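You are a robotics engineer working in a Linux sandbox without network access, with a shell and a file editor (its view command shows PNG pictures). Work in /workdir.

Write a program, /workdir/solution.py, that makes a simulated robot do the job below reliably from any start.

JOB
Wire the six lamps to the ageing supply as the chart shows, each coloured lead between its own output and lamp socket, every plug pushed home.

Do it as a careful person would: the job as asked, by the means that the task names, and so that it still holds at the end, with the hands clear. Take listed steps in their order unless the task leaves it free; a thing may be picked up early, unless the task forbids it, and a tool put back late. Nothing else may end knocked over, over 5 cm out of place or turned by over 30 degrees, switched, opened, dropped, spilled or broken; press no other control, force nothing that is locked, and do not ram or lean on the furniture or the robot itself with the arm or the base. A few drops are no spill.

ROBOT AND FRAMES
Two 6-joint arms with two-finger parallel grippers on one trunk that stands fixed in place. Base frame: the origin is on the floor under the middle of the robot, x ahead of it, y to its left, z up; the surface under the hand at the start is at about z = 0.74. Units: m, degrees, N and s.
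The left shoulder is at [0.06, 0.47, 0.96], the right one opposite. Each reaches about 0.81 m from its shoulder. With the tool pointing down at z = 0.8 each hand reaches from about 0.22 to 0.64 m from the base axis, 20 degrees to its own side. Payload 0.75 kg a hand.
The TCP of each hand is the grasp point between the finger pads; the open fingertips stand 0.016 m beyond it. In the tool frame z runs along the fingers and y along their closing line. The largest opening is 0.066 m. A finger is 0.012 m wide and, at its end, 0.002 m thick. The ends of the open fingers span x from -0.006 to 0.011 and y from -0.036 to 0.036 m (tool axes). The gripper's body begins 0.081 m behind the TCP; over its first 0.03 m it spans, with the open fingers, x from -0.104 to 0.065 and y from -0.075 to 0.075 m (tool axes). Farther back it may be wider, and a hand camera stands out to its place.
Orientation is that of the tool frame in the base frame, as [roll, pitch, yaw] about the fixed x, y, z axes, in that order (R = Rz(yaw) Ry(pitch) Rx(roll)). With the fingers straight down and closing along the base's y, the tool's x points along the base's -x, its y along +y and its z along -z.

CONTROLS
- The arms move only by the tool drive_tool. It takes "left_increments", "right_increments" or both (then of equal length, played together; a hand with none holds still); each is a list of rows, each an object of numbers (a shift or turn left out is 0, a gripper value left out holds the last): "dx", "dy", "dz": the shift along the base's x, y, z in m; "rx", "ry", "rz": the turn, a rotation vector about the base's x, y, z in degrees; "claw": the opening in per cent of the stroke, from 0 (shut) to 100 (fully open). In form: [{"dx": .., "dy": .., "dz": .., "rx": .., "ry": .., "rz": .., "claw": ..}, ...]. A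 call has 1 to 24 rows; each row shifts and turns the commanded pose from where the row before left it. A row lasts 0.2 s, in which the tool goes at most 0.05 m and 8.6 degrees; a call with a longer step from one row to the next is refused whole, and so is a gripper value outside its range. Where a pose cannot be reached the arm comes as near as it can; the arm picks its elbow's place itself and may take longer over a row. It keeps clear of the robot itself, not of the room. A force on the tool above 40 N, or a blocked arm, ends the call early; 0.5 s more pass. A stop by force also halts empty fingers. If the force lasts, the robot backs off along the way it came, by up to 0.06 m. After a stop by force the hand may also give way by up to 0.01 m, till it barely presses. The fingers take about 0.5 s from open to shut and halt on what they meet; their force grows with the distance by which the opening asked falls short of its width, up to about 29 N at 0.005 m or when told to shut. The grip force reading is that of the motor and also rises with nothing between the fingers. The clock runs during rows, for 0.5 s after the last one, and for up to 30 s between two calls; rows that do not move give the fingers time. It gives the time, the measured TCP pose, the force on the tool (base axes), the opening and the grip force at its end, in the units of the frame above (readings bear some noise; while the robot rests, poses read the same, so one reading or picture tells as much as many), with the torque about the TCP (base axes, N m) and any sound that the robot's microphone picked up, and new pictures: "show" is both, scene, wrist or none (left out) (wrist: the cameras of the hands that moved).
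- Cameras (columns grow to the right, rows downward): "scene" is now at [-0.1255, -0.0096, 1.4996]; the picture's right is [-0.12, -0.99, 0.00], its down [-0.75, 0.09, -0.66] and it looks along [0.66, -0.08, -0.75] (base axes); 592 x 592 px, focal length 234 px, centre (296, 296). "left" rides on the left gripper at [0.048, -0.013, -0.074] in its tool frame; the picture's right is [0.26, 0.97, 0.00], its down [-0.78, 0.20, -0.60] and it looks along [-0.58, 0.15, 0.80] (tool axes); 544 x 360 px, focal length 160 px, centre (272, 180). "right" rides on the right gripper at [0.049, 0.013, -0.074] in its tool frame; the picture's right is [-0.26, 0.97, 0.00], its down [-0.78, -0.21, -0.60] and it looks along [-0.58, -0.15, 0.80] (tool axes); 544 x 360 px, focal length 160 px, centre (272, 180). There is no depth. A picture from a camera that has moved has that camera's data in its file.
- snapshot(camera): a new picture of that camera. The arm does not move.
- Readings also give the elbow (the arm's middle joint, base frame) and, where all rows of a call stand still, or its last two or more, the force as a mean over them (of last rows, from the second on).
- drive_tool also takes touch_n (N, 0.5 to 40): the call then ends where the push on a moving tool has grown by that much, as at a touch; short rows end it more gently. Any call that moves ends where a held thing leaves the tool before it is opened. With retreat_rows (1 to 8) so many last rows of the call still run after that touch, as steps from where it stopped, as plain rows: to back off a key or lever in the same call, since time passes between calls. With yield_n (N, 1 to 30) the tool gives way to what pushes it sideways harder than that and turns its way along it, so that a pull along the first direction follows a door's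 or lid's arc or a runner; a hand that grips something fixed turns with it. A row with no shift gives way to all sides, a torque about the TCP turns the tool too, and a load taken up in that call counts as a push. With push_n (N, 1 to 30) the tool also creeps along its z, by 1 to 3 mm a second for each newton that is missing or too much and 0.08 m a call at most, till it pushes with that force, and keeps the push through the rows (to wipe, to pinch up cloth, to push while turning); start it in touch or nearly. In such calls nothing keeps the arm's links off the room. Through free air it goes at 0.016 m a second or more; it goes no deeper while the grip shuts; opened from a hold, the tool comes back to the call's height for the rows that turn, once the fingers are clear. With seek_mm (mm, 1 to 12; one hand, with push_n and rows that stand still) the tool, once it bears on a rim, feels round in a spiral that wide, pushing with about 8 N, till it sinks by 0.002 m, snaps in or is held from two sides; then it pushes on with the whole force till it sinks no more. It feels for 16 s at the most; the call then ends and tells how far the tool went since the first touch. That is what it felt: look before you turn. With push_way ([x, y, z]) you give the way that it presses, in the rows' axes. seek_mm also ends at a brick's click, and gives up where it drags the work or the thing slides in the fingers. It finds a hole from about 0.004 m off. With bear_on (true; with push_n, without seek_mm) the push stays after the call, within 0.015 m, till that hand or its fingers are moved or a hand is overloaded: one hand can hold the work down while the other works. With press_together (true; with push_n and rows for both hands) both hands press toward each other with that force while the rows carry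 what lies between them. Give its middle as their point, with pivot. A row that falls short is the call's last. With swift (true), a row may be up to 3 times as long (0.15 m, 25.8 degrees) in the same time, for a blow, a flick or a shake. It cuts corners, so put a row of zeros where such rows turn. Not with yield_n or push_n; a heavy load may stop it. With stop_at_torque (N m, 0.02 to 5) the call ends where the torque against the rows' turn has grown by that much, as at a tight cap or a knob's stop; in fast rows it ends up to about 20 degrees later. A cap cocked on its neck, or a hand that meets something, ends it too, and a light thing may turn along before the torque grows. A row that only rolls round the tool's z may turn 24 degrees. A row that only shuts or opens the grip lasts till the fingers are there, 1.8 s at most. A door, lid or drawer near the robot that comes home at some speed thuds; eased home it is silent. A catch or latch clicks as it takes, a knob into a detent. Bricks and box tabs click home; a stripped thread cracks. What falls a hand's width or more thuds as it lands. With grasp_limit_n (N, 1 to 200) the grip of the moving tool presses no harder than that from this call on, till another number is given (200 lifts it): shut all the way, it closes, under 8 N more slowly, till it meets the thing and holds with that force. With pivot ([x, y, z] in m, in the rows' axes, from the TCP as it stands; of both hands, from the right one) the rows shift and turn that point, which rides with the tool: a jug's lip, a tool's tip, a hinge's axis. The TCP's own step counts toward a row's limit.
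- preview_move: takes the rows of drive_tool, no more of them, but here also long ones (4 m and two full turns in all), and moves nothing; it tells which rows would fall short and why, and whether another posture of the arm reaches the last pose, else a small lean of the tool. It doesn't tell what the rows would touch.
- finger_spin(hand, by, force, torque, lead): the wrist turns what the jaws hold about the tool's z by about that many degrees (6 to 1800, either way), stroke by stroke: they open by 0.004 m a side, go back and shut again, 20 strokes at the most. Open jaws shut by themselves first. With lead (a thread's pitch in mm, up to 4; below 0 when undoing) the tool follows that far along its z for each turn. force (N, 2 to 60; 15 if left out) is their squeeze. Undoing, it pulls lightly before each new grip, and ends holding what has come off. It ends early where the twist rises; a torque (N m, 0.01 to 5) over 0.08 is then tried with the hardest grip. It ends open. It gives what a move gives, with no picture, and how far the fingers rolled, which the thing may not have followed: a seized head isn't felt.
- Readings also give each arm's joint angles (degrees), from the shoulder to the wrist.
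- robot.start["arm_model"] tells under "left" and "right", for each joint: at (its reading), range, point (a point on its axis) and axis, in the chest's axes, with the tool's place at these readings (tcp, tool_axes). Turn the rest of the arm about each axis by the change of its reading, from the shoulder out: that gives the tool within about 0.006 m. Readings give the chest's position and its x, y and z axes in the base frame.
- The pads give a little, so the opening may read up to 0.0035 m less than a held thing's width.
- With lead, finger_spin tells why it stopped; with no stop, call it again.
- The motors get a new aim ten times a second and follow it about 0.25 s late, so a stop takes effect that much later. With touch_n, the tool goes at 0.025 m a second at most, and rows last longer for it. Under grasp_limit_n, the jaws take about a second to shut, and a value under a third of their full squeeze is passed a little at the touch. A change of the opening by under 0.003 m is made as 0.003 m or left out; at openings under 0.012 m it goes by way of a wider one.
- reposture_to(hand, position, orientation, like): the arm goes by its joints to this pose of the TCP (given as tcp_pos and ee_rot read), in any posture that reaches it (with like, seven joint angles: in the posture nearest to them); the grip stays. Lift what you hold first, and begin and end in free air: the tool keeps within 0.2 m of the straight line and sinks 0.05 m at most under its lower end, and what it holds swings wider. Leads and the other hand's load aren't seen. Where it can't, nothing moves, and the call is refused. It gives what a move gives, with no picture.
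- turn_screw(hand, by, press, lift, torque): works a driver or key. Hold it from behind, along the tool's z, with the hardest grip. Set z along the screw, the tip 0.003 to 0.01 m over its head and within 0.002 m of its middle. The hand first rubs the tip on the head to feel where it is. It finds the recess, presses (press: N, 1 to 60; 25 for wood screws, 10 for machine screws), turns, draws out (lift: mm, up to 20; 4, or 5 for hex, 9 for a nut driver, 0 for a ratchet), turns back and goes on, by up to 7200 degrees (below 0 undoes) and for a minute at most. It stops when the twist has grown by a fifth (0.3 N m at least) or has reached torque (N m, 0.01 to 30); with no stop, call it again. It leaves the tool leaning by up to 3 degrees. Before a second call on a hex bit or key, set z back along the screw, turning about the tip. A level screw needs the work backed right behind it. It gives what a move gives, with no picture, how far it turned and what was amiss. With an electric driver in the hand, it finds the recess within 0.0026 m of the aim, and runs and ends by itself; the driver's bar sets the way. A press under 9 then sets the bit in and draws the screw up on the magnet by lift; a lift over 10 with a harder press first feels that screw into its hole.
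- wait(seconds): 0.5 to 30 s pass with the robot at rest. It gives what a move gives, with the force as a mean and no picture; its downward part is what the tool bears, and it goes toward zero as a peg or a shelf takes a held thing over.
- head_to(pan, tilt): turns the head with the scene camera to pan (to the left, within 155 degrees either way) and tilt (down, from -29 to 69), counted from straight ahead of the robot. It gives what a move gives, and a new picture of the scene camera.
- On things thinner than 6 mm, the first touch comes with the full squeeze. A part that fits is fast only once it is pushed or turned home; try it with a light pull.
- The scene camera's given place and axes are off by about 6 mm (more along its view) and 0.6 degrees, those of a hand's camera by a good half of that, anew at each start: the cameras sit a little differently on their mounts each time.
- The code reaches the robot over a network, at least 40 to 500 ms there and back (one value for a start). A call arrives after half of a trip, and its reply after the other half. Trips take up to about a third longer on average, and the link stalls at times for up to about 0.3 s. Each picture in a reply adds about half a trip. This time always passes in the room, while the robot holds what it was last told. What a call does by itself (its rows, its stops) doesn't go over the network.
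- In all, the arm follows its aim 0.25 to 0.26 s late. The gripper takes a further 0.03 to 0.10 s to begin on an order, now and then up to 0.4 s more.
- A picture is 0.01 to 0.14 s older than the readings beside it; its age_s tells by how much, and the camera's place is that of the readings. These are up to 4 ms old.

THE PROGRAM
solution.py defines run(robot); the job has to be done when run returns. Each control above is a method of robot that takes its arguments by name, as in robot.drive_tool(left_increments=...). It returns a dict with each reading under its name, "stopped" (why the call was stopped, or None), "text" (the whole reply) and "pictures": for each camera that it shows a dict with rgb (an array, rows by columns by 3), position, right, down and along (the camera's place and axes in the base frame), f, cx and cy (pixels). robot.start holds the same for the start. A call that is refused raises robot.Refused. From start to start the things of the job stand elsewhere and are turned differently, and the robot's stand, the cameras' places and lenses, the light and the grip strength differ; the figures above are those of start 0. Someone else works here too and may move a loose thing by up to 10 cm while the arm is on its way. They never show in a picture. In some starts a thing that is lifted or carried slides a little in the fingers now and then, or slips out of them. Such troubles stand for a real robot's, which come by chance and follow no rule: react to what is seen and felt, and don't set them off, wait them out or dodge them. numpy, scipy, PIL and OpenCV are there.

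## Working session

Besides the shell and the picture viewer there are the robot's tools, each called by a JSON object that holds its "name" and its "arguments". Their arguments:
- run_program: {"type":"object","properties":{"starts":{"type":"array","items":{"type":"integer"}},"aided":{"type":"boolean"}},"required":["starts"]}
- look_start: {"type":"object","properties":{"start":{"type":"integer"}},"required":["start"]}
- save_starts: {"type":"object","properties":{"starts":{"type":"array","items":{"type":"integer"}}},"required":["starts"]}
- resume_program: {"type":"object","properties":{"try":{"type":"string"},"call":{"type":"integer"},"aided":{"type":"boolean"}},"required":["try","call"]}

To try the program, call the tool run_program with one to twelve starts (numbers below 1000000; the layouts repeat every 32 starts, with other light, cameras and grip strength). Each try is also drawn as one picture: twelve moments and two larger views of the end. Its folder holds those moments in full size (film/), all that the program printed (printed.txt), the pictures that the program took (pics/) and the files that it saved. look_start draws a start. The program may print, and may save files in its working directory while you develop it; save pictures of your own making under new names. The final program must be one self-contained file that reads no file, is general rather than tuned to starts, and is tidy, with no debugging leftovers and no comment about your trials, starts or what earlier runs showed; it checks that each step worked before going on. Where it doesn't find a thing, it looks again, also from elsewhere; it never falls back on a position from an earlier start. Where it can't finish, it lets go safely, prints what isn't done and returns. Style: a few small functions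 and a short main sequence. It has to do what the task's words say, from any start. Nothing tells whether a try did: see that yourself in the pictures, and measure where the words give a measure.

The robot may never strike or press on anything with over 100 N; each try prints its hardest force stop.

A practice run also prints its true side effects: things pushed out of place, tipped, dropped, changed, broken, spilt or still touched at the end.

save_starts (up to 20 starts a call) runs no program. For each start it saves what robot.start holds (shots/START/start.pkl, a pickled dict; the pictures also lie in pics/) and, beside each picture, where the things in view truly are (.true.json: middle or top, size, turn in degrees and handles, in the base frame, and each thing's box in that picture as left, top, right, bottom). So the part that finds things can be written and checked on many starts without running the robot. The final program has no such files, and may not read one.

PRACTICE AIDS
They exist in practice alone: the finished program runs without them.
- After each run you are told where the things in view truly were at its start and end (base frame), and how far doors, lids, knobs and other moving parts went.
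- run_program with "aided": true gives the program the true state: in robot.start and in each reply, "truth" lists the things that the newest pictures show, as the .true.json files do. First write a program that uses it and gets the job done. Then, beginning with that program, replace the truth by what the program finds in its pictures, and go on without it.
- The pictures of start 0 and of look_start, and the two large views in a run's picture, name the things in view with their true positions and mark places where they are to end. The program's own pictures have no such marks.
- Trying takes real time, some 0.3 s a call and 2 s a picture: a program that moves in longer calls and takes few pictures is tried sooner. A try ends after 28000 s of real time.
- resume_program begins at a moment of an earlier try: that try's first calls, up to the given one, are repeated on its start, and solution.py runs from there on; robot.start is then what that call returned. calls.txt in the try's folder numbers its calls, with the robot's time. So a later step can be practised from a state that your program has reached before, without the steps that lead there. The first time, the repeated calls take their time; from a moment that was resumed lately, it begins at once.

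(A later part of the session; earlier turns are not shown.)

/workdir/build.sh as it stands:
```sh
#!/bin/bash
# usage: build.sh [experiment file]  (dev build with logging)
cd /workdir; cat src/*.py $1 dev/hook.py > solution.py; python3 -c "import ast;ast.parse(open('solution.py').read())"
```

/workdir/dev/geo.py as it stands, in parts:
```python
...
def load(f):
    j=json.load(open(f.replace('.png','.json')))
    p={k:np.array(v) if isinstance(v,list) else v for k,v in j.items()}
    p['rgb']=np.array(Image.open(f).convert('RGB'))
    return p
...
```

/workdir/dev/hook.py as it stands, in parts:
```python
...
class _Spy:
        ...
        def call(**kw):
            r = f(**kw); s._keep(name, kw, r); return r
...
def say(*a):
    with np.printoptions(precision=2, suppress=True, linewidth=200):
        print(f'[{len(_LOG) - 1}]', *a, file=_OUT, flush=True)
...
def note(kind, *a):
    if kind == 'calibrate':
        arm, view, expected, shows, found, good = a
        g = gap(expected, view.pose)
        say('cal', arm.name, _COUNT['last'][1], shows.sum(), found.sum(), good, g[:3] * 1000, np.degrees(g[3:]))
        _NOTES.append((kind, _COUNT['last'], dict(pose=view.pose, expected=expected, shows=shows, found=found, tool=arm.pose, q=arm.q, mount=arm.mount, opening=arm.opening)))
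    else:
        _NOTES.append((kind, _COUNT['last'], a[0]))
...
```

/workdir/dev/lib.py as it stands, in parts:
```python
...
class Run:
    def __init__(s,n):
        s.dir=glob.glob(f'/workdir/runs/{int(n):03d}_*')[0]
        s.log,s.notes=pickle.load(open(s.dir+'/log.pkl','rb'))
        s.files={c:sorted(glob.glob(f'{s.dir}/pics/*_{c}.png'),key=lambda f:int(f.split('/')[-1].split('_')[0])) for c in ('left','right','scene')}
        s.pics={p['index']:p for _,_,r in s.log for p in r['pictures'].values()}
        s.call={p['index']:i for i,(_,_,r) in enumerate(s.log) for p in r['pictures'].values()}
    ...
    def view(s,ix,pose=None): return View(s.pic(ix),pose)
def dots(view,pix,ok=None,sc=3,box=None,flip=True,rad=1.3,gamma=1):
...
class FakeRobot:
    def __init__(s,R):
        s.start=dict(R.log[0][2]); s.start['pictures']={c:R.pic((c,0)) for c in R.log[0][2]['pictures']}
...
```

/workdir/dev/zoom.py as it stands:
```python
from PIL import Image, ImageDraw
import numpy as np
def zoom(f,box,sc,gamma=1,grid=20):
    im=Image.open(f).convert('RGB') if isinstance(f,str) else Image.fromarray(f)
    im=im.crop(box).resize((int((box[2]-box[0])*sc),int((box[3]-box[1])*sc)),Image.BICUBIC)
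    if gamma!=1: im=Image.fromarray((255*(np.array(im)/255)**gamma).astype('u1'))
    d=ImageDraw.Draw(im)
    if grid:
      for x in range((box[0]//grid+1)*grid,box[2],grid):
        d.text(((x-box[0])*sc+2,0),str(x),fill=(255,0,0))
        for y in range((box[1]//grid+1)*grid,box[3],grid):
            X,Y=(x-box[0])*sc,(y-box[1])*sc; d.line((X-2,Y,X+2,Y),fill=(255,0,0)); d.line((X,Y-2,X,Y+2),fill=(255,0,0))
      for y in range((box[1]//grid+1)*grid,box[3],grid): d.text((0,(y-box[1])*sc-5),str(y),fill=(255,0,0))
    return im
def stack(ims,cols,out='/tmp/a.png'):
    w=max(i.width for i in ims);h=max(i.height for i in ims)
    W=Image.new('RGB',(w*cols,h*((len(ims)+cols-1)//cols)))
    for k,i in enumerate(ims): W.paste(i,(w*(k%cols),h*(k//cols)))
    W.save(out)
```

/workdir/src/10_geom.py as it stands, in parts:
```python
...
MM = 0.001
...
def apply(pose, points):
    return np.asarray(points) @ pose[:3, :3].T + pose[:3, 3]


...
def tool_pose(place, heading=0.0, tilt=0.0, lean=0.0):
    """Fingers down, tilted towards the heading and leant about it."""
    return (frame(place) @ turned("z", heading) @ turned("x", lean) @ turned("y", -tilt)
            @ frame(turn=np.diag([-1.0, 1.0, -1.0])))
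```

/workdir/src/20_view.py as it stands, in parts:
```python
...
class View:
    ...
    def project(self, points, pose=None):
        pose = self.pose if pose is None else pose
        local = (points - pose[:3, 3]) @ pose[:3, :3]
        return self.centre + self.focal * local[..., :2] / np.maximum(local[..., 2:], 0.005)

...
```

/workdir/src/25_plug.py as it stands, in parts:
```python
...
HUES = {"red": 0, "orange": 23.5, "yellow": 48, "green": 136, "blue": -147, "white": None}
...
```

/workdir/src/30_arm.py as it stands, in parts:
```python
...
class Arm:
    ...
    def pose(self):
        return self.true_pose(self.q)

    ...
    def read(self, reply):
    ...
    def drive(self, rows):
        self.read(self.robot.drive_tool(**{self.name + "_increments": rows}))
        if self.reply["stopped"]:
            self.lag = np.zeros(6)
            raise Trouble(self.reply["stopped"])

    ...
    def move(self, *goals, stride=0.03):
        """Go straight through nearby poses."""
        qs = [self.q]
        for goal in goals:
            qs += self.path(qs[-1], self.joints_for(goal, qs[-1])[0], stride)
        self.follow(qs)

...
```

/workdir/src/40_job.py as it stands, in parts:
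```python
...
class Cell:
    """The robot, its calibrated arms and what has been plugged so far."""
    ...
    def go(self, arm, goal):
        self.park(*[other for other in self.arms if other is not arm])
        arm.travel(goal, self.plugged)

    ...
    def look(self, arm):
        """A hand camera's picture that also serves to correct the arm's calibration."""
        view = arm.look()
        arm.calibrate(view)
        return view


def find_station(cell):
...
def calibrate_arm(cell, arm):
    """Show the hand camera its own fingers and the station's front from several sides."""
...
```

```bash
cd /workdir; for r in runs/014* runs/015*; do ls -l --time-style=full-iso $r/solution.py $r/log.pkl | cut -c25-; grep -v " cal \| settle" $r/dev.txt | cut -c1-330 | grep -v near; done
```

```text
 395837 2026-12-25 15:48:50.459570380 +0000 runs/014_start2/log.pkl
  58706 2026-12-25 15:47:02.742739808 +0000 runs/014_start2/solution.py
[3] station [560.  40. 740.]
[5] mount True
[15] mount True
[24] found yellow 1.12[-220  302   82] 1.07[-168  292   75] 0.50[-249  142   67] 0.50[-273   82 -112]
[24] pick left (0, 25, 0) True [-220.3  302.9    6.5    0.     0.    82.5]
[27] sight 0.95[-169.6  291.7    6.5   -0.9    0.1   77.9] 0.93[-218.4  303.2    5.8   -1.9    0.1   83.2]
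[29] sight 0.93[-218.5  303.3    6.3    0.9   -1.7   83.3] 0.92[-170.1  290.7    7.6   -1.6    0.2   78.2]
[34] closed [-0.82  0.36 -1.04] 0.0119 [ 1.2 -0.7  8.8]
[36] held [ 0.  -0.1 -1.8 -0.   0.2 -0.3] 0.83 at [-219.8  302.9   50.8    0.6    0.8   82.9]
[38] held [ 0.4 -0.3 -2.1 -0.1 -0.4 -0.6] 0.86 at [-71.   77.9  56.7  -0.    0.8  -0.7]
[40] held [-0.1 -0.1 -1.7 -1.4 -0.8 -0.2] 0.75 at [-36.5  77.5  37.6  -1.4  -0.4   0.2]
[46] SEEK 0.0025 0.0 snap stopped in row 4 (left hand): it sank and bears again, or is held from two sides; the commanded pose is now the measured one 10.1 [ 0.6 -0.9 -2.3  0.9  2.3 -0.8] [-1.2  1.3  1.1] heard: snap
stopped in row 4 (left hand): it sank and bears again, or is held from two sides; the commanded pose is now the measured one
[48] out pop
[49] held [-0.6 -0.2 -0.  -0.7 -5.8 -0.8] 0.83 at [-45.9  76.   33.4   1.9  -2.6  -1.5]
[51] held [-0.6 -0.5 -0.3 -0.2 -5.3 -1.3] 0.76 at [-34.8  75.5  44.6   0.4   0.3  -0.5]
[57] SEEK 0.0 0.0025 None stopped in row 4 (left hand): the force on the tool passed its limit at 40 N (the readings are from after the stop); the commanded pose is now the measured one 11.1 [ -7.3 -13.7   0.7   0.6   4.1  -3.7] [ 6.8 -5.  -0.4] stops so far: 1, the hardest at 40 N
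stopped in row 4 (left hand): the force on the tool passed its limit at 40 N (the readings are from after the stop); the commanded pose is now the measured one
[59] out None
[60] held [-3.2  0.1 -3.   0.4  6.1  0.4] 0.9 at [-55.7  64.9  32.8   2.   15.2  -1.7]
[62] held [-2.8 -0.  -3.4  0.5  6.  -0.1] 0.75 at [-35.   74.8  36.    0.3   0.2  -1.1]
[68] SEEK 0.0 -0.0025 None stopped in row 4 (left hand): it sank and bears again, or is held from two sides; the commanded pose is now the measured one 15.5 [ 5.4 -6.7  8.8 -0.2  4.9 -4.5] [ 0.4 -1.5 -0.7] stops so far: 1, the hardest at 40 N
stopped in row 4 (left hand): it sank and bears again, or is held from two sides; the commanded pose is now the measured one
[70] out None
[71] held [-10.8  -0.4  -1.9  -0.8  22.9   0.5] 0.35 at [-47.7  70.4  44.8  -0.4  22.   -3.9]
 390361 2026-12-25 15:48:46.531570192 +0000 runs/014_start3/log.pkl
  58706 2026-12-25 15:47:04.099369739 +0000 runs/014_start3/solution.py
[3] station [505.   0. 740.]
[5] mount True
[15] mount True
[24] found yellow 1.05[-107  332  105] 1.05[-59 346 105] 0.49[-155  197 -127] 0.45[-93 257  37]
[24] pick left (0, 25, 0) True [-107.4  332.6    6.5    0.     0.   105. ]
[27] sight 0.95[-59.9 350.    5.5   0.5  -0.4 107.9] 0.91[-107.4  334.6    5.6    0.2   -4.4  107.3]
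[29] sight 0.94[-107.2  333.9    6.    -0.3   -0.4  107.9] 0.93[-59.9 349.5   6.1   0.7  -1.4 108.3]
[33] closed [ 0.56 -1.05 -0.54] 0.0119 [-4.8  3.4  3.5]
[35] held [-1.  -0.2 -1.5 -1.2 -1.   0.1] 0.89 at [-108.9  334.    50.6    1.4   -1.5  107.7]
[37] held [-1.6 -0.2 -1.4 -1.4 -0.   0.4] 0.82 at [-68.8  77.4  63.7   0.    2.9  -0.1]
[39] held [-1.9 -0.2 -1.2 -1.2  0.1  0.4] 0.83 at [-36.1  77.4  37.    0.1   0.3   0.3]
[45] SEEK 0.0025 0.0 snap stopped in row 4 (left hand): it sank and bears again, or is held from two sides; the commanded pose is now the measured one 5.0 [-0.  -0.5  0.1  1.3  1.9 -0.1] [-1.6  1.3  2.1] heard: snap
stopped in row 4 (left hand): it sank and bears again, or is held from two sides; the commanded pose is now the measured one
[47] out pop
[48] held [-1.7 -0.6 -1.  -0.9 -1.6 -0.9] 0.88 at [-45.4  76.4  34.    1.8   0.3  -1.3]
[50] held [-1.8 -0.5 -0.9 -1.3 -1.7 -0.7] 0.85 at [-37.   76.2  39.7  -0.1   0.1   0.5]
[56] SEEK 0.0 0.0025 snap stopped in row 4 (left hand): the force on the tool passed its limit at 40 N (the readings are from after the stop); the commanded pose is now the measured one 5.9 [ 0.3 -0.6 -0.3  0.9  2.  -1.4] [ 0.1 -0.8  3.2] heard: snap
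stops so far: 1, the hardest at 40 N
stopped in row 4 (left hand): the force on the tool passed its limit at 40 N (the readings are from after the stop); the commanded pose is now the measured one
[58] out pop
[59] held [-2.1 -0.7 -0.2 -0.8 -4.  -1. ] 0.89 at [-44.5  74.7  33.2   1.9  -0.5  -2.1]
[61] held [-2.  -0.6 -0.1 -1.2 -4.4 -0.7] 0.87 at [-36.2  76.7  35.7  -0.7  -0.2   0.8]
[67] SEEK 0.0 -0.0025 None stopped in row 4 (left hand): the force on the tool passed its limit at 40 N (the readings are from after the stop); the commanded pose is now the measured one 15.1 [ 2.3 -8.7  3.8 -0.6  3.8 -3.9] [ 3.7 -7.2  0.8] stops so far: 2, the hardest at 40 N
stopped in row 4 (left hand): the force on the tool passed its limit at 40 N (the readings are from after the stop); the commanded pose is now the measured one
[69] out None
[70] held [-7.8 -0.7 -2.1 -1.3 21.3 -0.9] 0.4 at [-48.7  69.7  37.2   0.6  29.5  -4.4]ls: cannot access 'runs/015*/solution.py': No such file or directory
ls: cannot access 'runs/015*/log.pkl': No such file or directory
grep: runs/015*/dev.txt: No such file or directory
```

```bash
cd /workdir
cd dev && python3 - <<'E'
s=open('lib.py').read()
s=s.replace("""    def __init__(s,n):
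        s.dir=glob.glob(f'/workdir/runs/{int(n):03d}_*')[0]""","""    def __init__(s,n):
        n,_,st=str(n).partition('.')
        s.dir=glob.glob(f'/workdir/runs/{int(n):03d}_start{st or "*"}')[0]""")
open('lib.py','w').write(s)
E
cat > t16.py <<'E'
from lib import *
R=Run('14.2')
for t in R.log[3][2]['truth']:
    if 'plug' not in t['name'] and 'lead' not in t['name']: print(t)
E
python3 t16.py | cut -c1-260; python3 -c "
import pickle;d=pickle.load(open('stations.pkl','rb'));print(type(d), d[2] if not isinstance(d,dict) else d[2])"
```

```text
<class 'dict'> (array([[ 0.9998477 , -0.01745241,  0.        ,  0.56      ],
       [ 0.01745241,  0.9998477 ,  0.        ,  0.04      ],
       [ 0.        ,  0.        ,  1.        ,  0.74      ],
       [ 0.        ,  0.        ,  0.        ,  1.        ]]), array([[ 5.42473757e-03, -7.43665259e-01,  6.68530145e-01,
        -6.77682680e-01],
       [-9.99969228e-01, -2.45429886e-04,  7.84116169e-03,
        -3.69553506e-02],
       [-5.66712226e-03, -6.68552109e-01, -7.43643706e-01,
         7.58660221e-01],
       [ 0.00000000e+00,  0.00000000e+00,  0.00000000e+00,
         1.00000000e+00]]))
```

```bash
cd /workdir/dev && cat > t16.py <<'E'
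from lib import *
R=Run('14.2')
names={}
for _,_,r in R.log:
    for t in r.get('truth',[]): names[t['name']]=t
for k,t in names.items():
    if 'plug' not in k and 'lead' not in k: print(t)
print(list(names))
for n in ('13','14.2','14.3','11'):
    R=Run(n)
    out=set()
    for i,(_,_,r) in enumerate(R.log):
        for t in r.get('truth',[]):
            if 'plug' in t['name'] and abs(t['centre'][2]-0.779)<0.0015 and t['centre'][0]>0.47: out.add((t['name'][:3],*t['centre'],t['tilt']))
    print(n,sorted(out)[:30])
E
python3 t16.py | cut -c1-900
```

```text
['red lead', 'red plug', 'yellow lead', 'yellow plug', 'green lead', 'green plug', 'blue lead', 'blue plug', 'white lead', 'white plug', 'orange lead']
13 [('blu', 0.472, 0.226, 0.778, 90), ('blu', 0.473, -0.025, 0.78, 91), ('blu', 0.474, -0.025, 0.78, 91), ('blu', 0.475, 0.226, 0.779, 92), ('blu', 0.476, -0.025, 0.78, 91), ('blu', 0.476, 0.226, 0.779, 92), ('blu', 0.476, 0.226, 0.779, 93), ('blu', 0.48, -0.025, 0.78, 92), ('blu', 0.48, 0.226, 0.779, 92), ('blu', 0.48, 0.226, 0.779, 93), ('blu', 0.481, -0.025, 0.78, 91), ('blu', 0.481, 0.226, 0.779, 92), ('blu', 0.481, 0.226, 0.78, 90), ('gre', 0.472, -0.226, 0.78, 90), ('gre', 0.472, 0.025, 0.78, 90), ('gre', 0.473, -0.226, 0.78, 90), ('gre', 0.473, 0.025, 0.78, 90), ('gre', 0.474, -0.226, 0.78, 90), ('gre', 0.474, 0.025, 0.78, 90), ('gre', 0.475, -0.226, 0.78, 90), ('gre', 0.475, 0.025, 0.78, 90), ('gre', 0.476, -0.226, 0.78, 90), ('gre', 0.476, 0.025, 0.78, 90), ('gre', 0.481, -0.226, 0.78, 90), ('gre', 0.481, 0.025, 0.78, 90), ('ora', 0.471, -0.32, 0.779, 88), ('ora', 0.471, -0.124,
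14.2 [('yel', 0.494, 0.127, 0.78, 90), ('yel', 0.494, 0.128, 0.78, 90), ('yel', 0.496, 0.125, 0.778, 89), ('yel', 0.505, 0.127, 0.779, 89), ('yel', 0.513, 0.127, 0.78, 90), ('yel', 0.513, 0.128, 0.78, 90), ('yel', 0.515, 0.129, 0.78, 89), ('yel', 0.52, 0.129, 0.78, 89), ('yel', 0.531, 0.125, 0.779, 92)]
14.3 [('yel', 0.481, 0.075, 0.78, 89), ('yel', 0.481, 0.075, 0.78, 90)]
11 [('blu', 0.496, 0.177, 0.779, 90), ('blu', 0.496, 0.178, 0.779, 90), ('blu', 0.512, 0.176, 0.779, 90), ('blu', 0.516, 0.176, 0.779, 90), ('blu', 0.516, 0.177, 0.779, 90), ('blu', 0.517, 0.175, 0.78, 91), ('blu', 0.517, 0.178, 0.778, 90), ('blu', 0.523, 0.176, 0.78, 90), ('blu', 0.524, 0.176, 0.78, 90), ('blu', 0.526, 0.176, 0.78, 90), ('blu', 0.53, 0.176, 0.78, 91), ('blu', 0.531, 0.176, 0.78, 90), ('gre', 0.496, -0.027, 0.779, 89), ('gre', 0.512, -0.275, 0.778, 87), ('gre', 0.515, -0.276, 0.78, 87), ('gre', 0.519, -0.275, 0.78, 87), ('gre', 0.521, -0.276, 0.78, 88), ('gre', 0.525, -0.276, 0.78, 88), ('gre', 0.527, -0.276, 0.78, 88), ('gre', 0.53, -0.276, 0.78, 89), ('gre', 0.53, -0.024, 0.779, 93), ('gre', 0.53, -0.024, 0.779, 94), ('gre', 0.53, -0.024, 0.779, 95), ('gre', 0.531, -0.276, 0.78, 88), ('gre', 0.531, -0.276, 0.78, 90), ('gre', 0.531, -0.025, 0.78, 88), ('gre', 0.531, -0.
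```

```bash
cd /workdir/dev && cat > t17.py <<'E'
from lib import *
ORG={'13':(490,0),'14.2':(540,50),'14.3':(490,0)}
rows=[]
for n,o in ORG.items():
    R=Run(n)
    cal={ix:d for k,ix,d in R.notes if k=='calibrate'}
    best={}
    for k,ix,d in R.notes:
        if k=='fit' and (ix not in best or d['share']>best[ix]['share']+0.05): best[ix]=d
    for ix,d in best.items():
        r=R.log[R.call[ix]][2]
        c=apply(d['plug'],(-9*MM,0,0))*1000
        ts=[(np.array(t['centre'])*1000-[*o,740],t['tilt']) for t in r['truth'] if t['name']==d['colour']+' plug']
        if not ts: continue
        t,tilt=min(ts,key=lambda t:np.linalg.norm(t[0]-c))
        op=cal[ix]['opening']
        kind='held' if op<0.0135 else 'lying' if c[2]<20 else 'seated'
        rows.append((kind,d['colour'],ix[0],*(c-t),np.degrees(np.arcsin(d['plug'][2,0])),tilt-90,c[0],d['share']))
for kind in ('lying','held','seated'):
  for col in HUES:
    for hand in ('left','right'):
        a=np.array([r[3:] for r in rows if r[:3]==(kind,col,hand) and r[-1]>0.6 and np.linalg.norm(r[3:6])<12])
        if len(a): print(kind,col,hand,len(a),np.median(a[:,:3],0),a[:,:3].std(0),'pitch err',np.median(a[:,3]-a[:,4]).round(1),(a[:,3]-a[:,4]).std().round(1),(a[:,3]+a[:,4]).std().round(1))
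E
python3 t17.py
```

```text
lying red left 6 [-0.2  -0.29 -0.33] [0.25 0.31 0.53] pitch err 1.2 0.4 1.8
lying orange right 16 [ 0.33 -0.45  0.44] [1.25 2.25 1.21] pitch err -0.0 2.6 2.6
lying yellow left 8 [-0.53  0.22 -0.02] [0.33 1.35 0.38] pitch err 0.2 1.3 1.3
lying green right 4 [-0.45  1.72 -0.29] [0.61 0.5  1.03] pitch err -3.1 0.7 0.7
lying blue left 4 [-0.67 -0.13 -1.15] [0.2  0.28 0.22] pitch err 0.1 1.5 1.5
lying white right 32 [-2.16 -0.55  0.87] [0.74 0.49 0.3 ] pitch err 0.3 1.0 4.0
held red left 32 [-2.14 -0.23 -0.23] [0.93 0.44 0.56] pitch err -0.8 1.1 3.1
held orange right 9 [-1.32 -0.01 -1.14] [0.55 0.54 0.46] pitch err 0.2 1.0 3.4
held yellow left 24 [-0.28 -0.01 -1.85] [0.67 0.48 0.7 ] pitch err 0.3 0.6 6.6
held green right 6 [-0.49  0.66 -1.43] [0.82 1.18 0.72] pitch err -1.1 1.6 2.5
held blue left 9 [-0.96  0.06 -0.87] [0.74 0.36 0.76] pitch err 0.5 0.6 2.9
held white right 4 [-3.75  0.49  1.11] [2.26 0.23 1.65] pitch err -10.2 6.6 22.0
seated red left 2 [-0.38 -0.02 -1.32] [0.08 0.24 0.47] pitch err -1.1 1.2 1.8
seated orange right 2 [-0.45 -0.13 -1.85] [0.22 0.15 0.03] pitch err -0.0 0.3 0.7
seated yellow left 2 [-0.32  0.1  -1.9 ] [0.1  0.04 0.02] pitch err 0.3 0.2 0.2
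seated green right 2 [ 0.03 -0.16 -1.89] [0.26 0.06 0.02] pitch err -0.0 0.1 0.1
seated blue left 2 [-0.27  0.02 -1.9 ] [0.51 0.17 0.  ] pitch err -0.1 0.2 0.8
```

```bash
cd /workdir && grep -h near runs/014*/dev.txt | sed 's/  */ /g' | cut -c1-110 | head -24; grep -A1 "near" runs/013_start1/dev.txt | grep -v "^--" | sed 's/  */ /g' | awk '{gsub(/\[/,"");gsub(/\]/,""); if($2=="near") printf "(%s %s %s) ",$3,$4,$5; else print "push",$4,$5,$6}'
```

```text
[41] near [-25.1 1.2 -1.2 -0. 0.5 0.1] [-25.1 1.2 -1.2 -0. 0.5 0.1]
[43] near [-17.4 1.7 0.3 -0.2 -0.4 -0.3] [-17. 1.5 0.4 -0.3 -0.5 -0.3]
[44] near [-15. 3.3 -0. -0. 0.3 0.4] [-15. 3.3 -0. -0. 0.3 0.4]
[45] near [-10.1 2.8 -0.5 0.3 -0.2 -0.4] [-10.1 2.8 -0.5 0.3 -0.2 -0.4]
[52] near [-24.7 -1.1 1.7 0. 0.2 -0. ] [-24.7 -1.1 1.7 0. 0.2 -0. ]
[54] near [-18.4 -0.7 2.2 0. 0.2 -0.1] [-18.1 -0.8 2.2 -0. 0.2 -0. ]
[55] near [-14.8 1.6 2.6 0.3 -0.1 -0. ] [-14.8 1.6 2.6 0.3 -0.1 -0. ]
[56] near [-11.2 -1.3 2.3 -0.1 0.1 0.3] [-11.2 -1.3 2.3 -0.1 0.1 0.3]
[63] near [-23.8 -1.2 1.5 -0.4 -0.1 -0.1] [-23.8 -1.2 1.5 -0.4 -0.1 -0.1]
[65] near [-18.8 1. -3.1 -0.2 -0.1 0.2] [-18.5 0.9 -3. -0.2 -0.2 0.2]
[66] near [-13.6 -0.1 -2.5 -0.1 0.1 0.1] [-13.6 -0.1 -2.5 -0.1 0.1 0.1]
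[67] near [-11.8 1.1 -2.9 0.1 0.1 0. ] [-11.8 1.1 -2.9 0.1 0.1 0. ]
[40] near [-26.4 3.5 -0.8 0.2 0.2 0.1] [-26.4 3.5 -0.8 0.2 0.2 0.1]
[42] near [-16.9 2.7 -0.6 0.2 0. 0. ] [-16.5 2.3 -0.3 0.2 -0. 0. ]
[43] near [-13.9 1.2 -0.6 -0.3 -0.2 -0.3] [-13.9 1.2 -0.6 -0.3 -0.2 -0.3]
[44] near [-11.5 3.2 0.2 -0. -0. 0.2] [-11.5 3.2 0.2 -0. -0. 0.2]
[51] near [-23.5 -1. 6.4 -0.2 0.2 -0. ] [-23.5 -1. 6.4 -0.2 0.2 -0. ]
[53] near [-16.8 -0.4 3.4 -0.2 -0.4 -0.3] [-16.4 -0.8 3.7 -0.3 -0.4 -0.3]
[54] near [-16.1 -0.6 2.1 0.1 0.3 0.1] [-16.1 -0.6 2.1 0.1 0.3 0.1]
[55] near [-10.2 -0.4 2.6 0. -0.2 -0.2] [-10.2 -0.4 2.6 0. -0.2 -0.2]
[62] near [-25.2 -0.3 2. -0.2 0.2 -0.3] [-25.2 -0.3 2. -0.2 0.2 -0.3]
[64] near [-17.3 0.8 -2.2 0.5 -0.4 -0.4] [-17. 0.6 -2.1 0.4 -0.4 -0.4]
[65] near [-14. -0.4 -2.9 -0.2 0.3 0.4] [-14. -0.4 -2.9 -0.2 0.3 0.4]
[66] near [-10.5 0.6 -2.2 0.2 -0.2 -0.2] [-10.5 0.6 -2.2 0.2 -0.2 -0.2]
(-26.6 -1.9 -0.5) (-18. -0.5 -0.9) (-13.6 1.2 0.5) (-10.6 -1.2 -0.3) push -9.1 -1. 0.2
(-23.5 -0.2 -0.) (-18.4 1.4 -0.6) (-14.4 -1.6 0.2) (-11.1 0.7 0.5) push -10.4 0.9 0.2
(-24.1 1. -0.6) (-18. -2.1 -1.1) (-14. 0.8 0.2) (-11.1 0.9 -0.1) push -9.3 -0.5 0.7
(-25. 2.3 0.5) (-18.6 -1.3 -1.4) (-14.5 -0.8 -0.7) (-14. 1.6 -0.8) push -12.5 1.5 -0.8
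(-25. -0.8 -0.5) (-19.4 -0.8 -0.) (-13.4 -1.3 0.8) (-11.3 1. -1.4) push -9.7 -0.2 -0.5
(-23. -1.7 -0.4) (-17.8 -0. 0.2) (-14.1 -0.9 -0.6) (-11.2 -0.3 0.1) push -10.4 -0.7 0.5
(-24.3 -0.2 1.) (-19.4 -0. 0.) (-13.7 0.4 -0.5) (-11.4 -0. 0.7) push -8.7 -0.3 0.8
(-25.3 0.3 -0.1) (-17.7 0.7 -0.5) (-14.5 -0. -0.2) (-12. -0.6 0.2) push -9.8 -0.8 -0.1
(-24.6 0.4 -0.5) (-18.8 0.3 0.3) (-13.7 -0.3 -0.7) (-11.4 -0.7 0.7) push -9.9 -2.2 1.
(-23.3 0.2 0.1) (-19. -1.6 -0.5) (-14.3 0.2 0.3) (-10.8 0.1 -0.5) push -10.3 -0.1 -0.4
(-23.5 -0. 0.6) (-18.4 -0.1 -0.4) (-14.3 1.2 0.1) (-11.6 0. -0.7) push -8.5 -0.1 0.3
(-25.1 0.5 -0.1) (-18.2 -0.5 -1.1) (-14.7 1. -0.5) (-10.9 1.3 -0.6) push -9.5 0.6 0.2
(-24.8 0.8 -0.5) (-17.4 -0.2 -0.7) (-13.3 -1.8 -0.4) (-11.8 0.3 0.3) push -10.3 0.5 1.
(-26.5 -0.9 -1.9) (-16.4 -2.7 0.2) (-14.2 0.9 0.4) (-11. 0.5 -0.9) push -8.8 -0.4 0.2
(-24.5 -0.6 -1.9) (-17.7 0.3 -0.1) (-13.6 0.7 -0.) (-10.2 0.4 -0.6) push -9.8 0.1 -0.6
(-27.6 0.5 -0.4) (-18.2 -0.1 -0.5) (-13.7 0.7 -0.3) (-12.1 1.1 -0.8) push -9.3 0.5 -0.1
(-24.1 -0.7 -1.) (-16.1 1.1 0.3) (-15.5 -0.8 -0.8) (-11.6 -0.9 0.1) push -9.6 0.5 0.5
```

```bash
cd /workdir && cat > exp/e7.py <<'E'

def run(robot):
    cell = Cell(robot)
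    find_station(cell)
    arm = cell.arms[0]
    for y in (0.075, 0.32):
        for mode, step, n, rest in (("A", 4, 1, 0), ("B", 4, 4, 0), ("C", 4, 10, 0), ("D", 1, 1, 0), ("E", 4, 1, 4)):
            cell.go(arm, tool_pose((-0.15, y, 0.07), 0, 25))
            arm.move(tool_pose((-0.12, y, 0.07), 0, 25))
            out = []
            for k in range(12):
                arm.drive([{"dx": step * MM / n}] * n + [{}] * rest)
                out.append(np.r_[arm.pose[:3, 3] * 1000 - [step * k, 0, 0], np.degrees(arm.q)])
            out = np.array(out)
            t = np.arange(12)
            res = out - np.polynomial.polynomial.polyval(t, np.polynomial.polynomial.polyfit(t, out, 2)).T
            say(mode, y, "sd", res.std(0), "\n   y", out[:, 1] - y * 1000, "\n   z", out[:, 2] - 70)
E
./build.sh exp/e7.py
```

```text
(no output)
```

{"name": "run_program", "arguments": {"starts": [3], "aided": true}}

```text
start 3: the program ran to its end; ended at 255 s after 143 calls; force stops 0; side effects: none; picture: runs/015_start3/film.png
truly, at the start (base frame, m): red lead middle [0.383, 0.044, 0.743]; red plug middle [0.284, 0.141, 0.747], turned -92.0 degrees; red plug middle [0.325, 0.17, 0.747], turned 123.0 degrees; yellow lead middle [0.399, 0.206, 0.743]; yellow plug middle [0.386, 0.324, 0.746], turned -116.0 degrees; yellow plug middle [0.434, 0.339, 0.746], turned -93.0 degrees; green lead middle [0.343, -0.202, 0.743]; green plug middle [0.283, -0.327, 0.747], turned -105.0 degrees; green plug middle [0.331, -0.341, 0.746], turned -66.0 degrees; blue lead middle [0.26, 0.2, 0.743]; blue plug middle [0.272, 0.301, 0.746], turned -163.0 degrees; blue plug middle [0.321, 0.29, 0.746], turned -174.0 degrees; white lead middle [0.266, -0.267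, 0.743]; white plug middle [0.264, -0.406, 0.746], turned -118.0 degrees; white plug middle [0.313, -0.398, 0.746], turned 58.0 degrees; orange lead middle [0.38, -0.002, 0.744]
truly, at the end (base frame, m): red lead middle [0.383, 0.044, 0.743]; red plug middle [0.284, 0.141, 0.747], turned -92.0 degrees; red plug middle [0.325, 0.17, 0.747], turned 123.0 degrees; yellow lead middle [0.399, 0.206, 0.743]; yellow plug middle [0.386, 0.324, 0.746], turned -116.0 degrees; yellow plug middle [0.434, 0.339, 0.746], turned -93.0 degrees; green lead middle [0.343, -0.202, 0.743]; green plug middle [0.283, -0.327, 0.747], turned -105.0 degrees; green plug middle [0.331, -0.341, 0.746], turned -66.0 degrees; blue lead middle [0.26, 0.2, 0.743]; blue plug middle [0.272, 0.301, 0.746], turned -163.0 degrees; blue plug middle [0.321, 0.29, 0.746], turned -174.0 degrees; white lead middle [0.266, -0.267, 0.743]; white plug middle [0.264, -0.406, 0.746], turned -118.0 degrees; white plug middle [0.313, -0.398, 0.746], turned 58.0 degrees; orange lead middle [0.38, -0.002, 0.744]
```

```bash
cd /workdir && cat runs/015*/dev.txt
```

```text
[3] station [505.   0. 740.]
[17] A 0.075 sd [0.21 0.36 0.27 0.03 0.04 0.09 0.03 0.08 0.06] 
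   y [-0.92 -0.78 -0.85 -0.69 -0.59 -1.12 -1.96 -0.81 -0.96 -0.81 -0.78 -1.62] 
   z [ 0.1   0.37 -0.2  -0.58 -0.71 -0.22 -0.01 -0.2  -0.17 -0.8  -0.49 -0.31]
[31] B 0.075 sd [0.26 0.61 0.29 0.05 0.04 0.1  0.03 0.04 0.05] 
   y [3.33 2.22 2.71 2.36 3.15 2.52 1.91 2.65 4.12 2.01 1.94 1.83] 
   z [1.01 1.01 1.62 1.41 0.93 1.02 1.51 1.01 0.7  1.   0.53 1.29]
[45] C 0.075 sd [0.24 0.36 0.35 0.04 0.05 0.06 0.04 0.04 0.06] 
   y [2.29 1.54 2.41 2.66 2.09 2.61 1.52 2.23 2.22 1.62 1.82 0.95] 
   z [ 1.42  1.52  1.09  0.69  1.13  0.72  0.5   1.32 -0.2   0.9   0.82  0.9 ]
[59] D 0.075 sd [0.31 0.39 0.13 0.04 0.04 0.08 0.02 0.02 0.05] 
   y [2.9  1.63 1.15 1.42 1.49 1.53 0.82 0.5  0.21 1.4  1.29 1.22] 
   z [1.73 1.71 2.21 2.22 2.31 2.04 2.23 2.4  2.29 1.98 2.21 2.02]
[73] E 0.075 sd [0.43 0.24 0.25 0.05 0.05 0.08 0.04 0.04 0.07] 
   y [2.2  2.13 2.13 2.75 2.91 2.38 2.92 2.64 2.79 2.78 2.12 2.71] 
   z [2.6  2.41 2.11 1.5  1.43 1.49 1.29 1.81 1.08 1.14 0.62 1.29]
[87] A 0.32 sd [0.27 0.37 0.35 0.06 0.05 0.05 0.13 0.04 0.17] 
   y [ 1.12  0.31 -0.31 -0.68 -0.11 -0.47 -0.51  0.18 -0.08 -0.37 -0.45 -0.71] 
   z [-1.9  -2.28 -1.67 -2.01 -2.02 -1.91 -2.19 -2.41 -3.2  -3.08 -2.73 -2.2 ]
[101] B 0.32 sd [0.37 0.38 0.36 0.07 0.06 0.07 0.14 0.04 0.19] 
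   y [ 1.4   0.61  1.31  1.04  0.29  1.31 -0.16  0.3   0.42 -0.07  0.09 -0.69] 
   z [-1.99 -1.43 -2.15 -1.6  -2.02 -2.57 -1.72 -1.89 -1.09 -1.76 -1.38 -1.88]
[115] C 0.32 sd [0.3  0.56 0.37 0.06 0.07 0.08 0.17 0.04 0.18] 
   y [-1.59 -0.78 -2.   -2.66 -0.59 -1.92 -1.5  -2.07 -1.64 -2.19 -1.38 -2.38] 
   z [-0.6  -1.26 -1.37 -0.77 -1.47 -0.99 -2.12 -2.35 -1.75 -1.71 -1.91 -1.14]
[129] D 0.32 sd [0.27 0.39 0.27 0.04 0.05 0.06 0.13 0.02 0.16] 
   y [ 1.08  0.58  1.4   1.19  0.8  -0.33  0.07  0.38  0.75  0.    0.11 -0.06] 
   z [-1.98 -1.91 -2.08 -2.19 -2.58 -1.79 -2.21 -2.42 -2.86 -3.15 -2.54 -2.67]
[143] E 0.32 sd [0.31 0.48 0.37 0.08 0.1  0.09 0.14 0.06 0.16] 
   y [-2.89 -2.78 -1.48 -2.01 -1.11 -1.5  -1.69 -2.28 -1.81 -1.9  -1.27 -0.7 ] 
   z [-1.57 -1.02 -1.47 -1.29 -1.76 -1.18 -1.68 -2.48 -2.57 -2.07 -1.72 -2.86]
```

```bash
cd /workdir
cd dev; cat t11.py; cat t12.py
```

```text
from lib import *
ST=pickle.load(open('stations.pkl','rb')); ims=[]
for n in (0,4,7,13,15,27,30,9,11,23):
    st=pickle.load(open(f'/workdir/shots/{n}/start.pkl','rb'))
    v=View(st['pictures']['scene'],ST[n][1])
    y,x=np.meshgrid(np.arange(.72,-.72,-.0017),np.arange(.05,-.38,-.0017))
    im=sample(v.rgb,v.project(np.stack([x,y,0*x],-1)),how=cv2.INTER_CUBIC).clip(0,255).astype('u1')
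    for X in (0,-.29): im[int((.05-X)/.0017),::4]=(255,0,0)
    for Y in (.62,-.62): im[::4,int((.72-Y)/.0017)]=(255,0,0)
    cv2.putText(im,f'{n} {ST[n][0][0,3]:.3f} {ST[n][0][1,3]:.3f}',(5,15),0,.5,(255,255,0)); ims.append(Image.fromarray(im))
stack(ims,2)
from lib import *
import time
ST=pickle.load(open('stations.pkl','rb'))
def say(*a): pass
class R: pass
print(pm(np.linalg.inv(HELD)))
for n in map(int,sys.argv[1:]) if len(sys.argv)>1 else range(32):
    r=R(); r.start=pickle.load(open(f'/workdir/shots/{n}/start.pkl','rb'))
    c=Cell(r)
    for a in c.arms: a.base=np.linalg.inv(ST[n][0])
    v=View(r.start['pictures']['scene'],ST[n][1]); t0=time.time(); line=''
    for col,so in (("yellow", "2A"), ("white", "5F"), ("red", "1B"), ("orange", "6E"), ("blue", "4C"), ("green", "3D")):
        P=sorted(find_plugs(c,col,v,2),key=lambda p:-middle_of(p)[0]); line+=' |'+col[0]
        for p,s in zip(P,so):
            ch=choose_grip(c,p,s)
            if ch is None:
                try: g=choose_cable_grip(c,v,col,p,c.arms); line+=f' TUG({middle_of(p)[0]*1000:.0f},{g[3]*1000:.0f})'
                except Trouble: line+=' NONE'
            else: line+=f" {ch[1].name[0]}{'' if ch[3] else '*'}{'' if ch[2]==(0,25,0) else ch[2]}".replace(', ',',')
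    print(n,line,f'{time.time()-t0:.0f}s')
```

```bash
cd /workdir/dev && sed -i 's/for n in (0,4,7,13,15,27,30,9,11,23):/for n in map(int,sys.argv[1:]):/' t11.py && python3 t11.py 4 7 9 13 15 23 27 29 30 11
```

```text
(no output)
```

View /tmp/a.png

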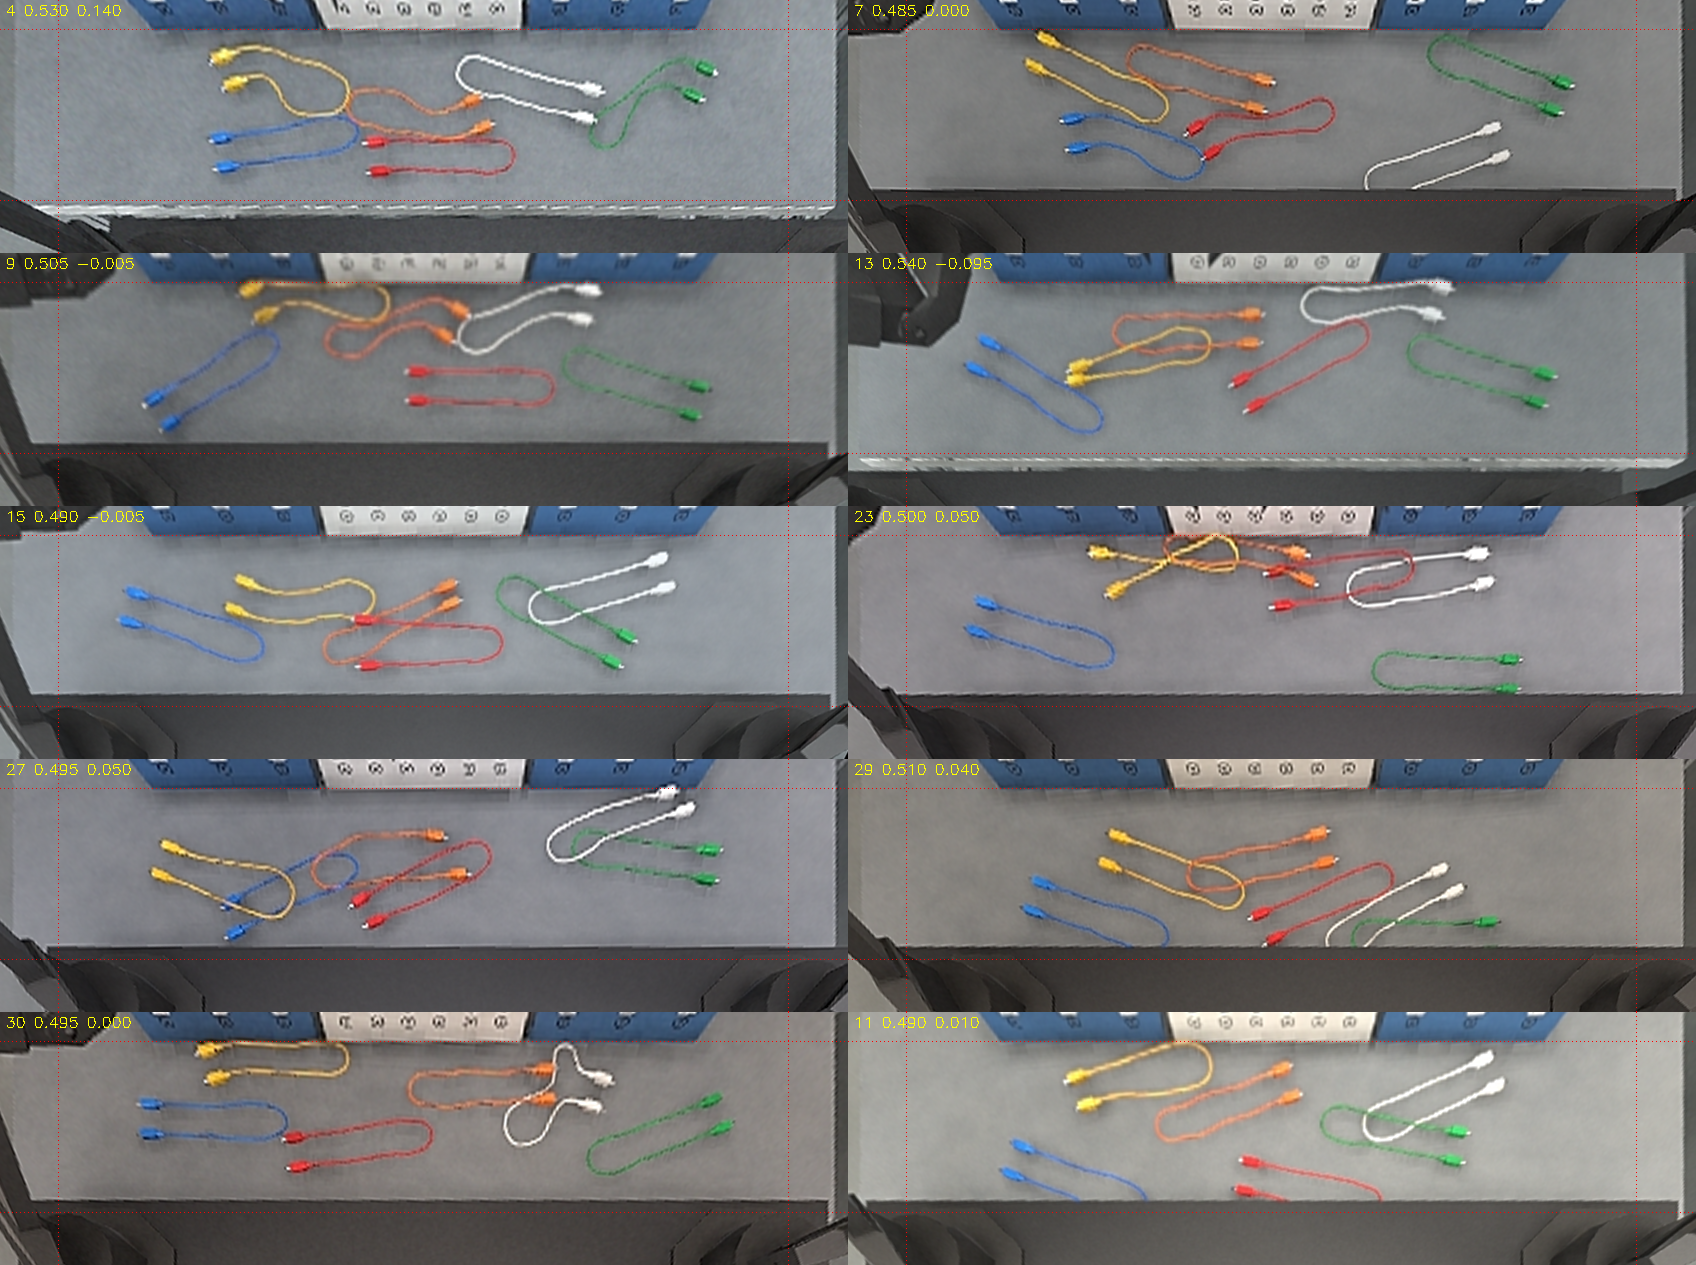

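```bash
cd /workdir && cat > exp/e8.py <<'E'

def run(robot):
    cell = Cell(robot)
    find_station(cell)
    arm = cell.arms[0]
    calibrate_arm(cell, arm)
    for p, h, t in (((0.33, 0.25, 1.0), 150, 0), ((0.36, 0.2, 0.9), 170, 0), ((0.33, 0.25, 0.85), 120, 10)):
        goal = arm.base @ tool_pose(p, h, t)
        try:
            cell.go(arm, goal)
            v = arm.look(); note("deck", dict(pose=np.linalg.inv(arm.base) @ v.pose))
        except Trouble as t:
            say(t)
    for y in (0.15, 0.33):
      for h, t in ((0, 0), (0, 25), (90, 0), (90, 25), (-90, 25)):
        try:
            cell.go(arm, arm.base @ tool_pose((0.36, y, 0.79), h, t))
        except Trouble as e:
            say(y, h, t, e); continue
        r = robot.preview_move(left_increments=[{"dx": -0.01}] * 22)
        say(y, h, t, r["text"][:330].replace("\n", " | "))
E
./build.sh exp/e8.py
```

```text
(no output)
```

{"name": "run_program", "arguments": {"starts": [4], "aided": true}}

```text
start 4: the program ran to its end; ended at 81 s after 38 calls; force stops 0; side effects: none; picture: runs/016_start4/film.png
truly, at the start (base frame, m): red lead middle [0.326, 0.095, 0.743]; red plug middle [0.296, 0.229, 0.746], turned -81.0 degrees; red plug middle [0.346, 0.235, 0.746], turned -22.0 degrees; yellow lead middle [0.453, 0.364, 0.743]; yellow plug middle [0.441, 0.475, 0.746], turned -120.0 degrees; yellow plug middle [0.487, 0.495, 0.746], turned -100.0 degrees; green lead middle [0.416, -0.208, 0.743]; green plug middle [0.423, -0.31, 0.746], turned -56.0 degrees; green plug middle [0.468, -0.331, 0.746], turned 157.0 degrees; blue lead middle [0.352, 0.358, 0.743]; blue plug middle [0.303, 0.487, 0.746], turned -21.0 degrees; blue plug middle [0.352, 0.496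, 0.746], turned -131.0 degrees; white lead middle [0.446, -0.002, 0.743]; white plug middle [0.385, -0.127, 0.747], turned 75.0 degrees; white plug middle [0.434, -0.14, 0.746], turned -107.0 degrees; orange lead middle [0.393, 0.183, 0.743]
truly, at the end (base frame, m): red lead middle [0.326, 0.095, 0.743]; red plug middle [0.296, 0.229, 0.746], turned -81.0 degrees; red plug middle [0.346, 0.235, 0.746], turned -22.0 degrees; yellow lead middle [0.453, 0.364, 0.743]; green lead middle [0.416, -0.208, 0.743]; green plug middle [0.423, -0.31, 0.746], turned -56.0 degrees; green plug middle [0.468, -0.331, 0.746], turned 157.0 degrees; blue lead middle [0.352, 0.358, 0.743]; blue plug middle [0.303, 0.487, 0.746], turned -21.0 degrees; blue plug middle [0.352, 0.496, 0.746], turned -131.0 degrees; white lead middle [0.446, -0.002, 0.743]; white plug middle [0.385, -0.127, 0.747], turned 75.0 degrees; white plug middle [0.434, -0.14, 0.746], turned -107.0 degrees; orange lead middle [0.393, 0.183, 0.743]; orange plug middle [0.372, 0.043, 0.746], turned 94.0 degrees; orange plug middle [0.418, 0.062, 0.746], turned -110.0 degrees
```

```bash
cd /workdir && grep -v " cal " runs/016*/dev.txt; cd dev; python3 - <<'E'
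from lib import *
R=Run(16)
ims=[]
for k,ix,d in R.notes:
    if k=='deck':
        v=R.view(ix,d['pose'])
        pts=np.array([(x,y,z) for x,z in ((0.15,0.9),) for y in np.arange(-.5,.6,.02)])
        ims.append(dots(v,v.project(pts),sc=1.4,gamma=0.6))
stack(ims,2)
E
```

```text
[3] station [530. 140. 740.]
[5] mount True
[12] the left arm does not reach there
[20] 0.15 0 0 left hand would fall short: row 19, 20, 21, 22 (row 19: the arm would meet the robot's body; short by 0.01 m and 0.0 degrees; no clear posture reaches the last pose from here)
[22] 0.15 0 25 left hand would fall short: row 16, 17, 18, 19, 20, 21, 22 (row 16: the arm would meet the robot's body; short by 0.008 m and 0.0 degrees; no clear posture reaches the last pose from here)
[24] 0.15 90 0 left hand would fall short: row 15, 16, 17, 18, 19, 20, 21, 22 (row 15: the arm would meet the robot's body; short by 0.01 m and 0.0 degrees; no clear posture reaches the last pose from here)
[26] 0.15 90 25 left hand would fall short: row 15, 16, 17, 18, 19, 20, 21, 22 (row 15: the arm would meet the robot's body; short by 0.009 m and 0.0 degrees; no clear posture reaches the last pose from here)
[29] 0.15 -90 25 left hand would fall short: row 15, 16, 17, 18, 19, 20, 21, 22 (row 15: the arm would meet the robot's body; short by 0.008 m and 0.0 degrees; no clear posture reaches the last pose from here)
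[31] 0.33 0 0 left hand would fall short: row 19, 20, 21, 22 (row 19: the arm would meet the robot's body; short by 0.01 m and 0.0 degrees; no clear posture reaches the last pose from here)
[31] 0.33 0 25 the left arm does not reach there
[33] 0.33 90 0 left hand would fall short: row 15, 16, 17, 18, 19, 20, 21, 22 (row 15: the arm would meet the robot's body; short by 0.009 m and 0.0 degrees; no clear posture reaches the last pose from here)
[35] 0.33 90 25 left hand would fall short: row 15, 16, 17, 18, 19, 20, 21, 22 (row 15: the arm would meet the robot's body; short by 0.004 m and 0.0 degrees; no clear posture reaches the last pose from here)
[38] 0.33 -90 25 left hand would fall short: row 15, 16, 17, 18, 19, 20, 21, 22 (row 15: the arm would meet the robot's body; short by 0.004 m and 0.0 degrees; no clear posture reaches the last pose from here)
```

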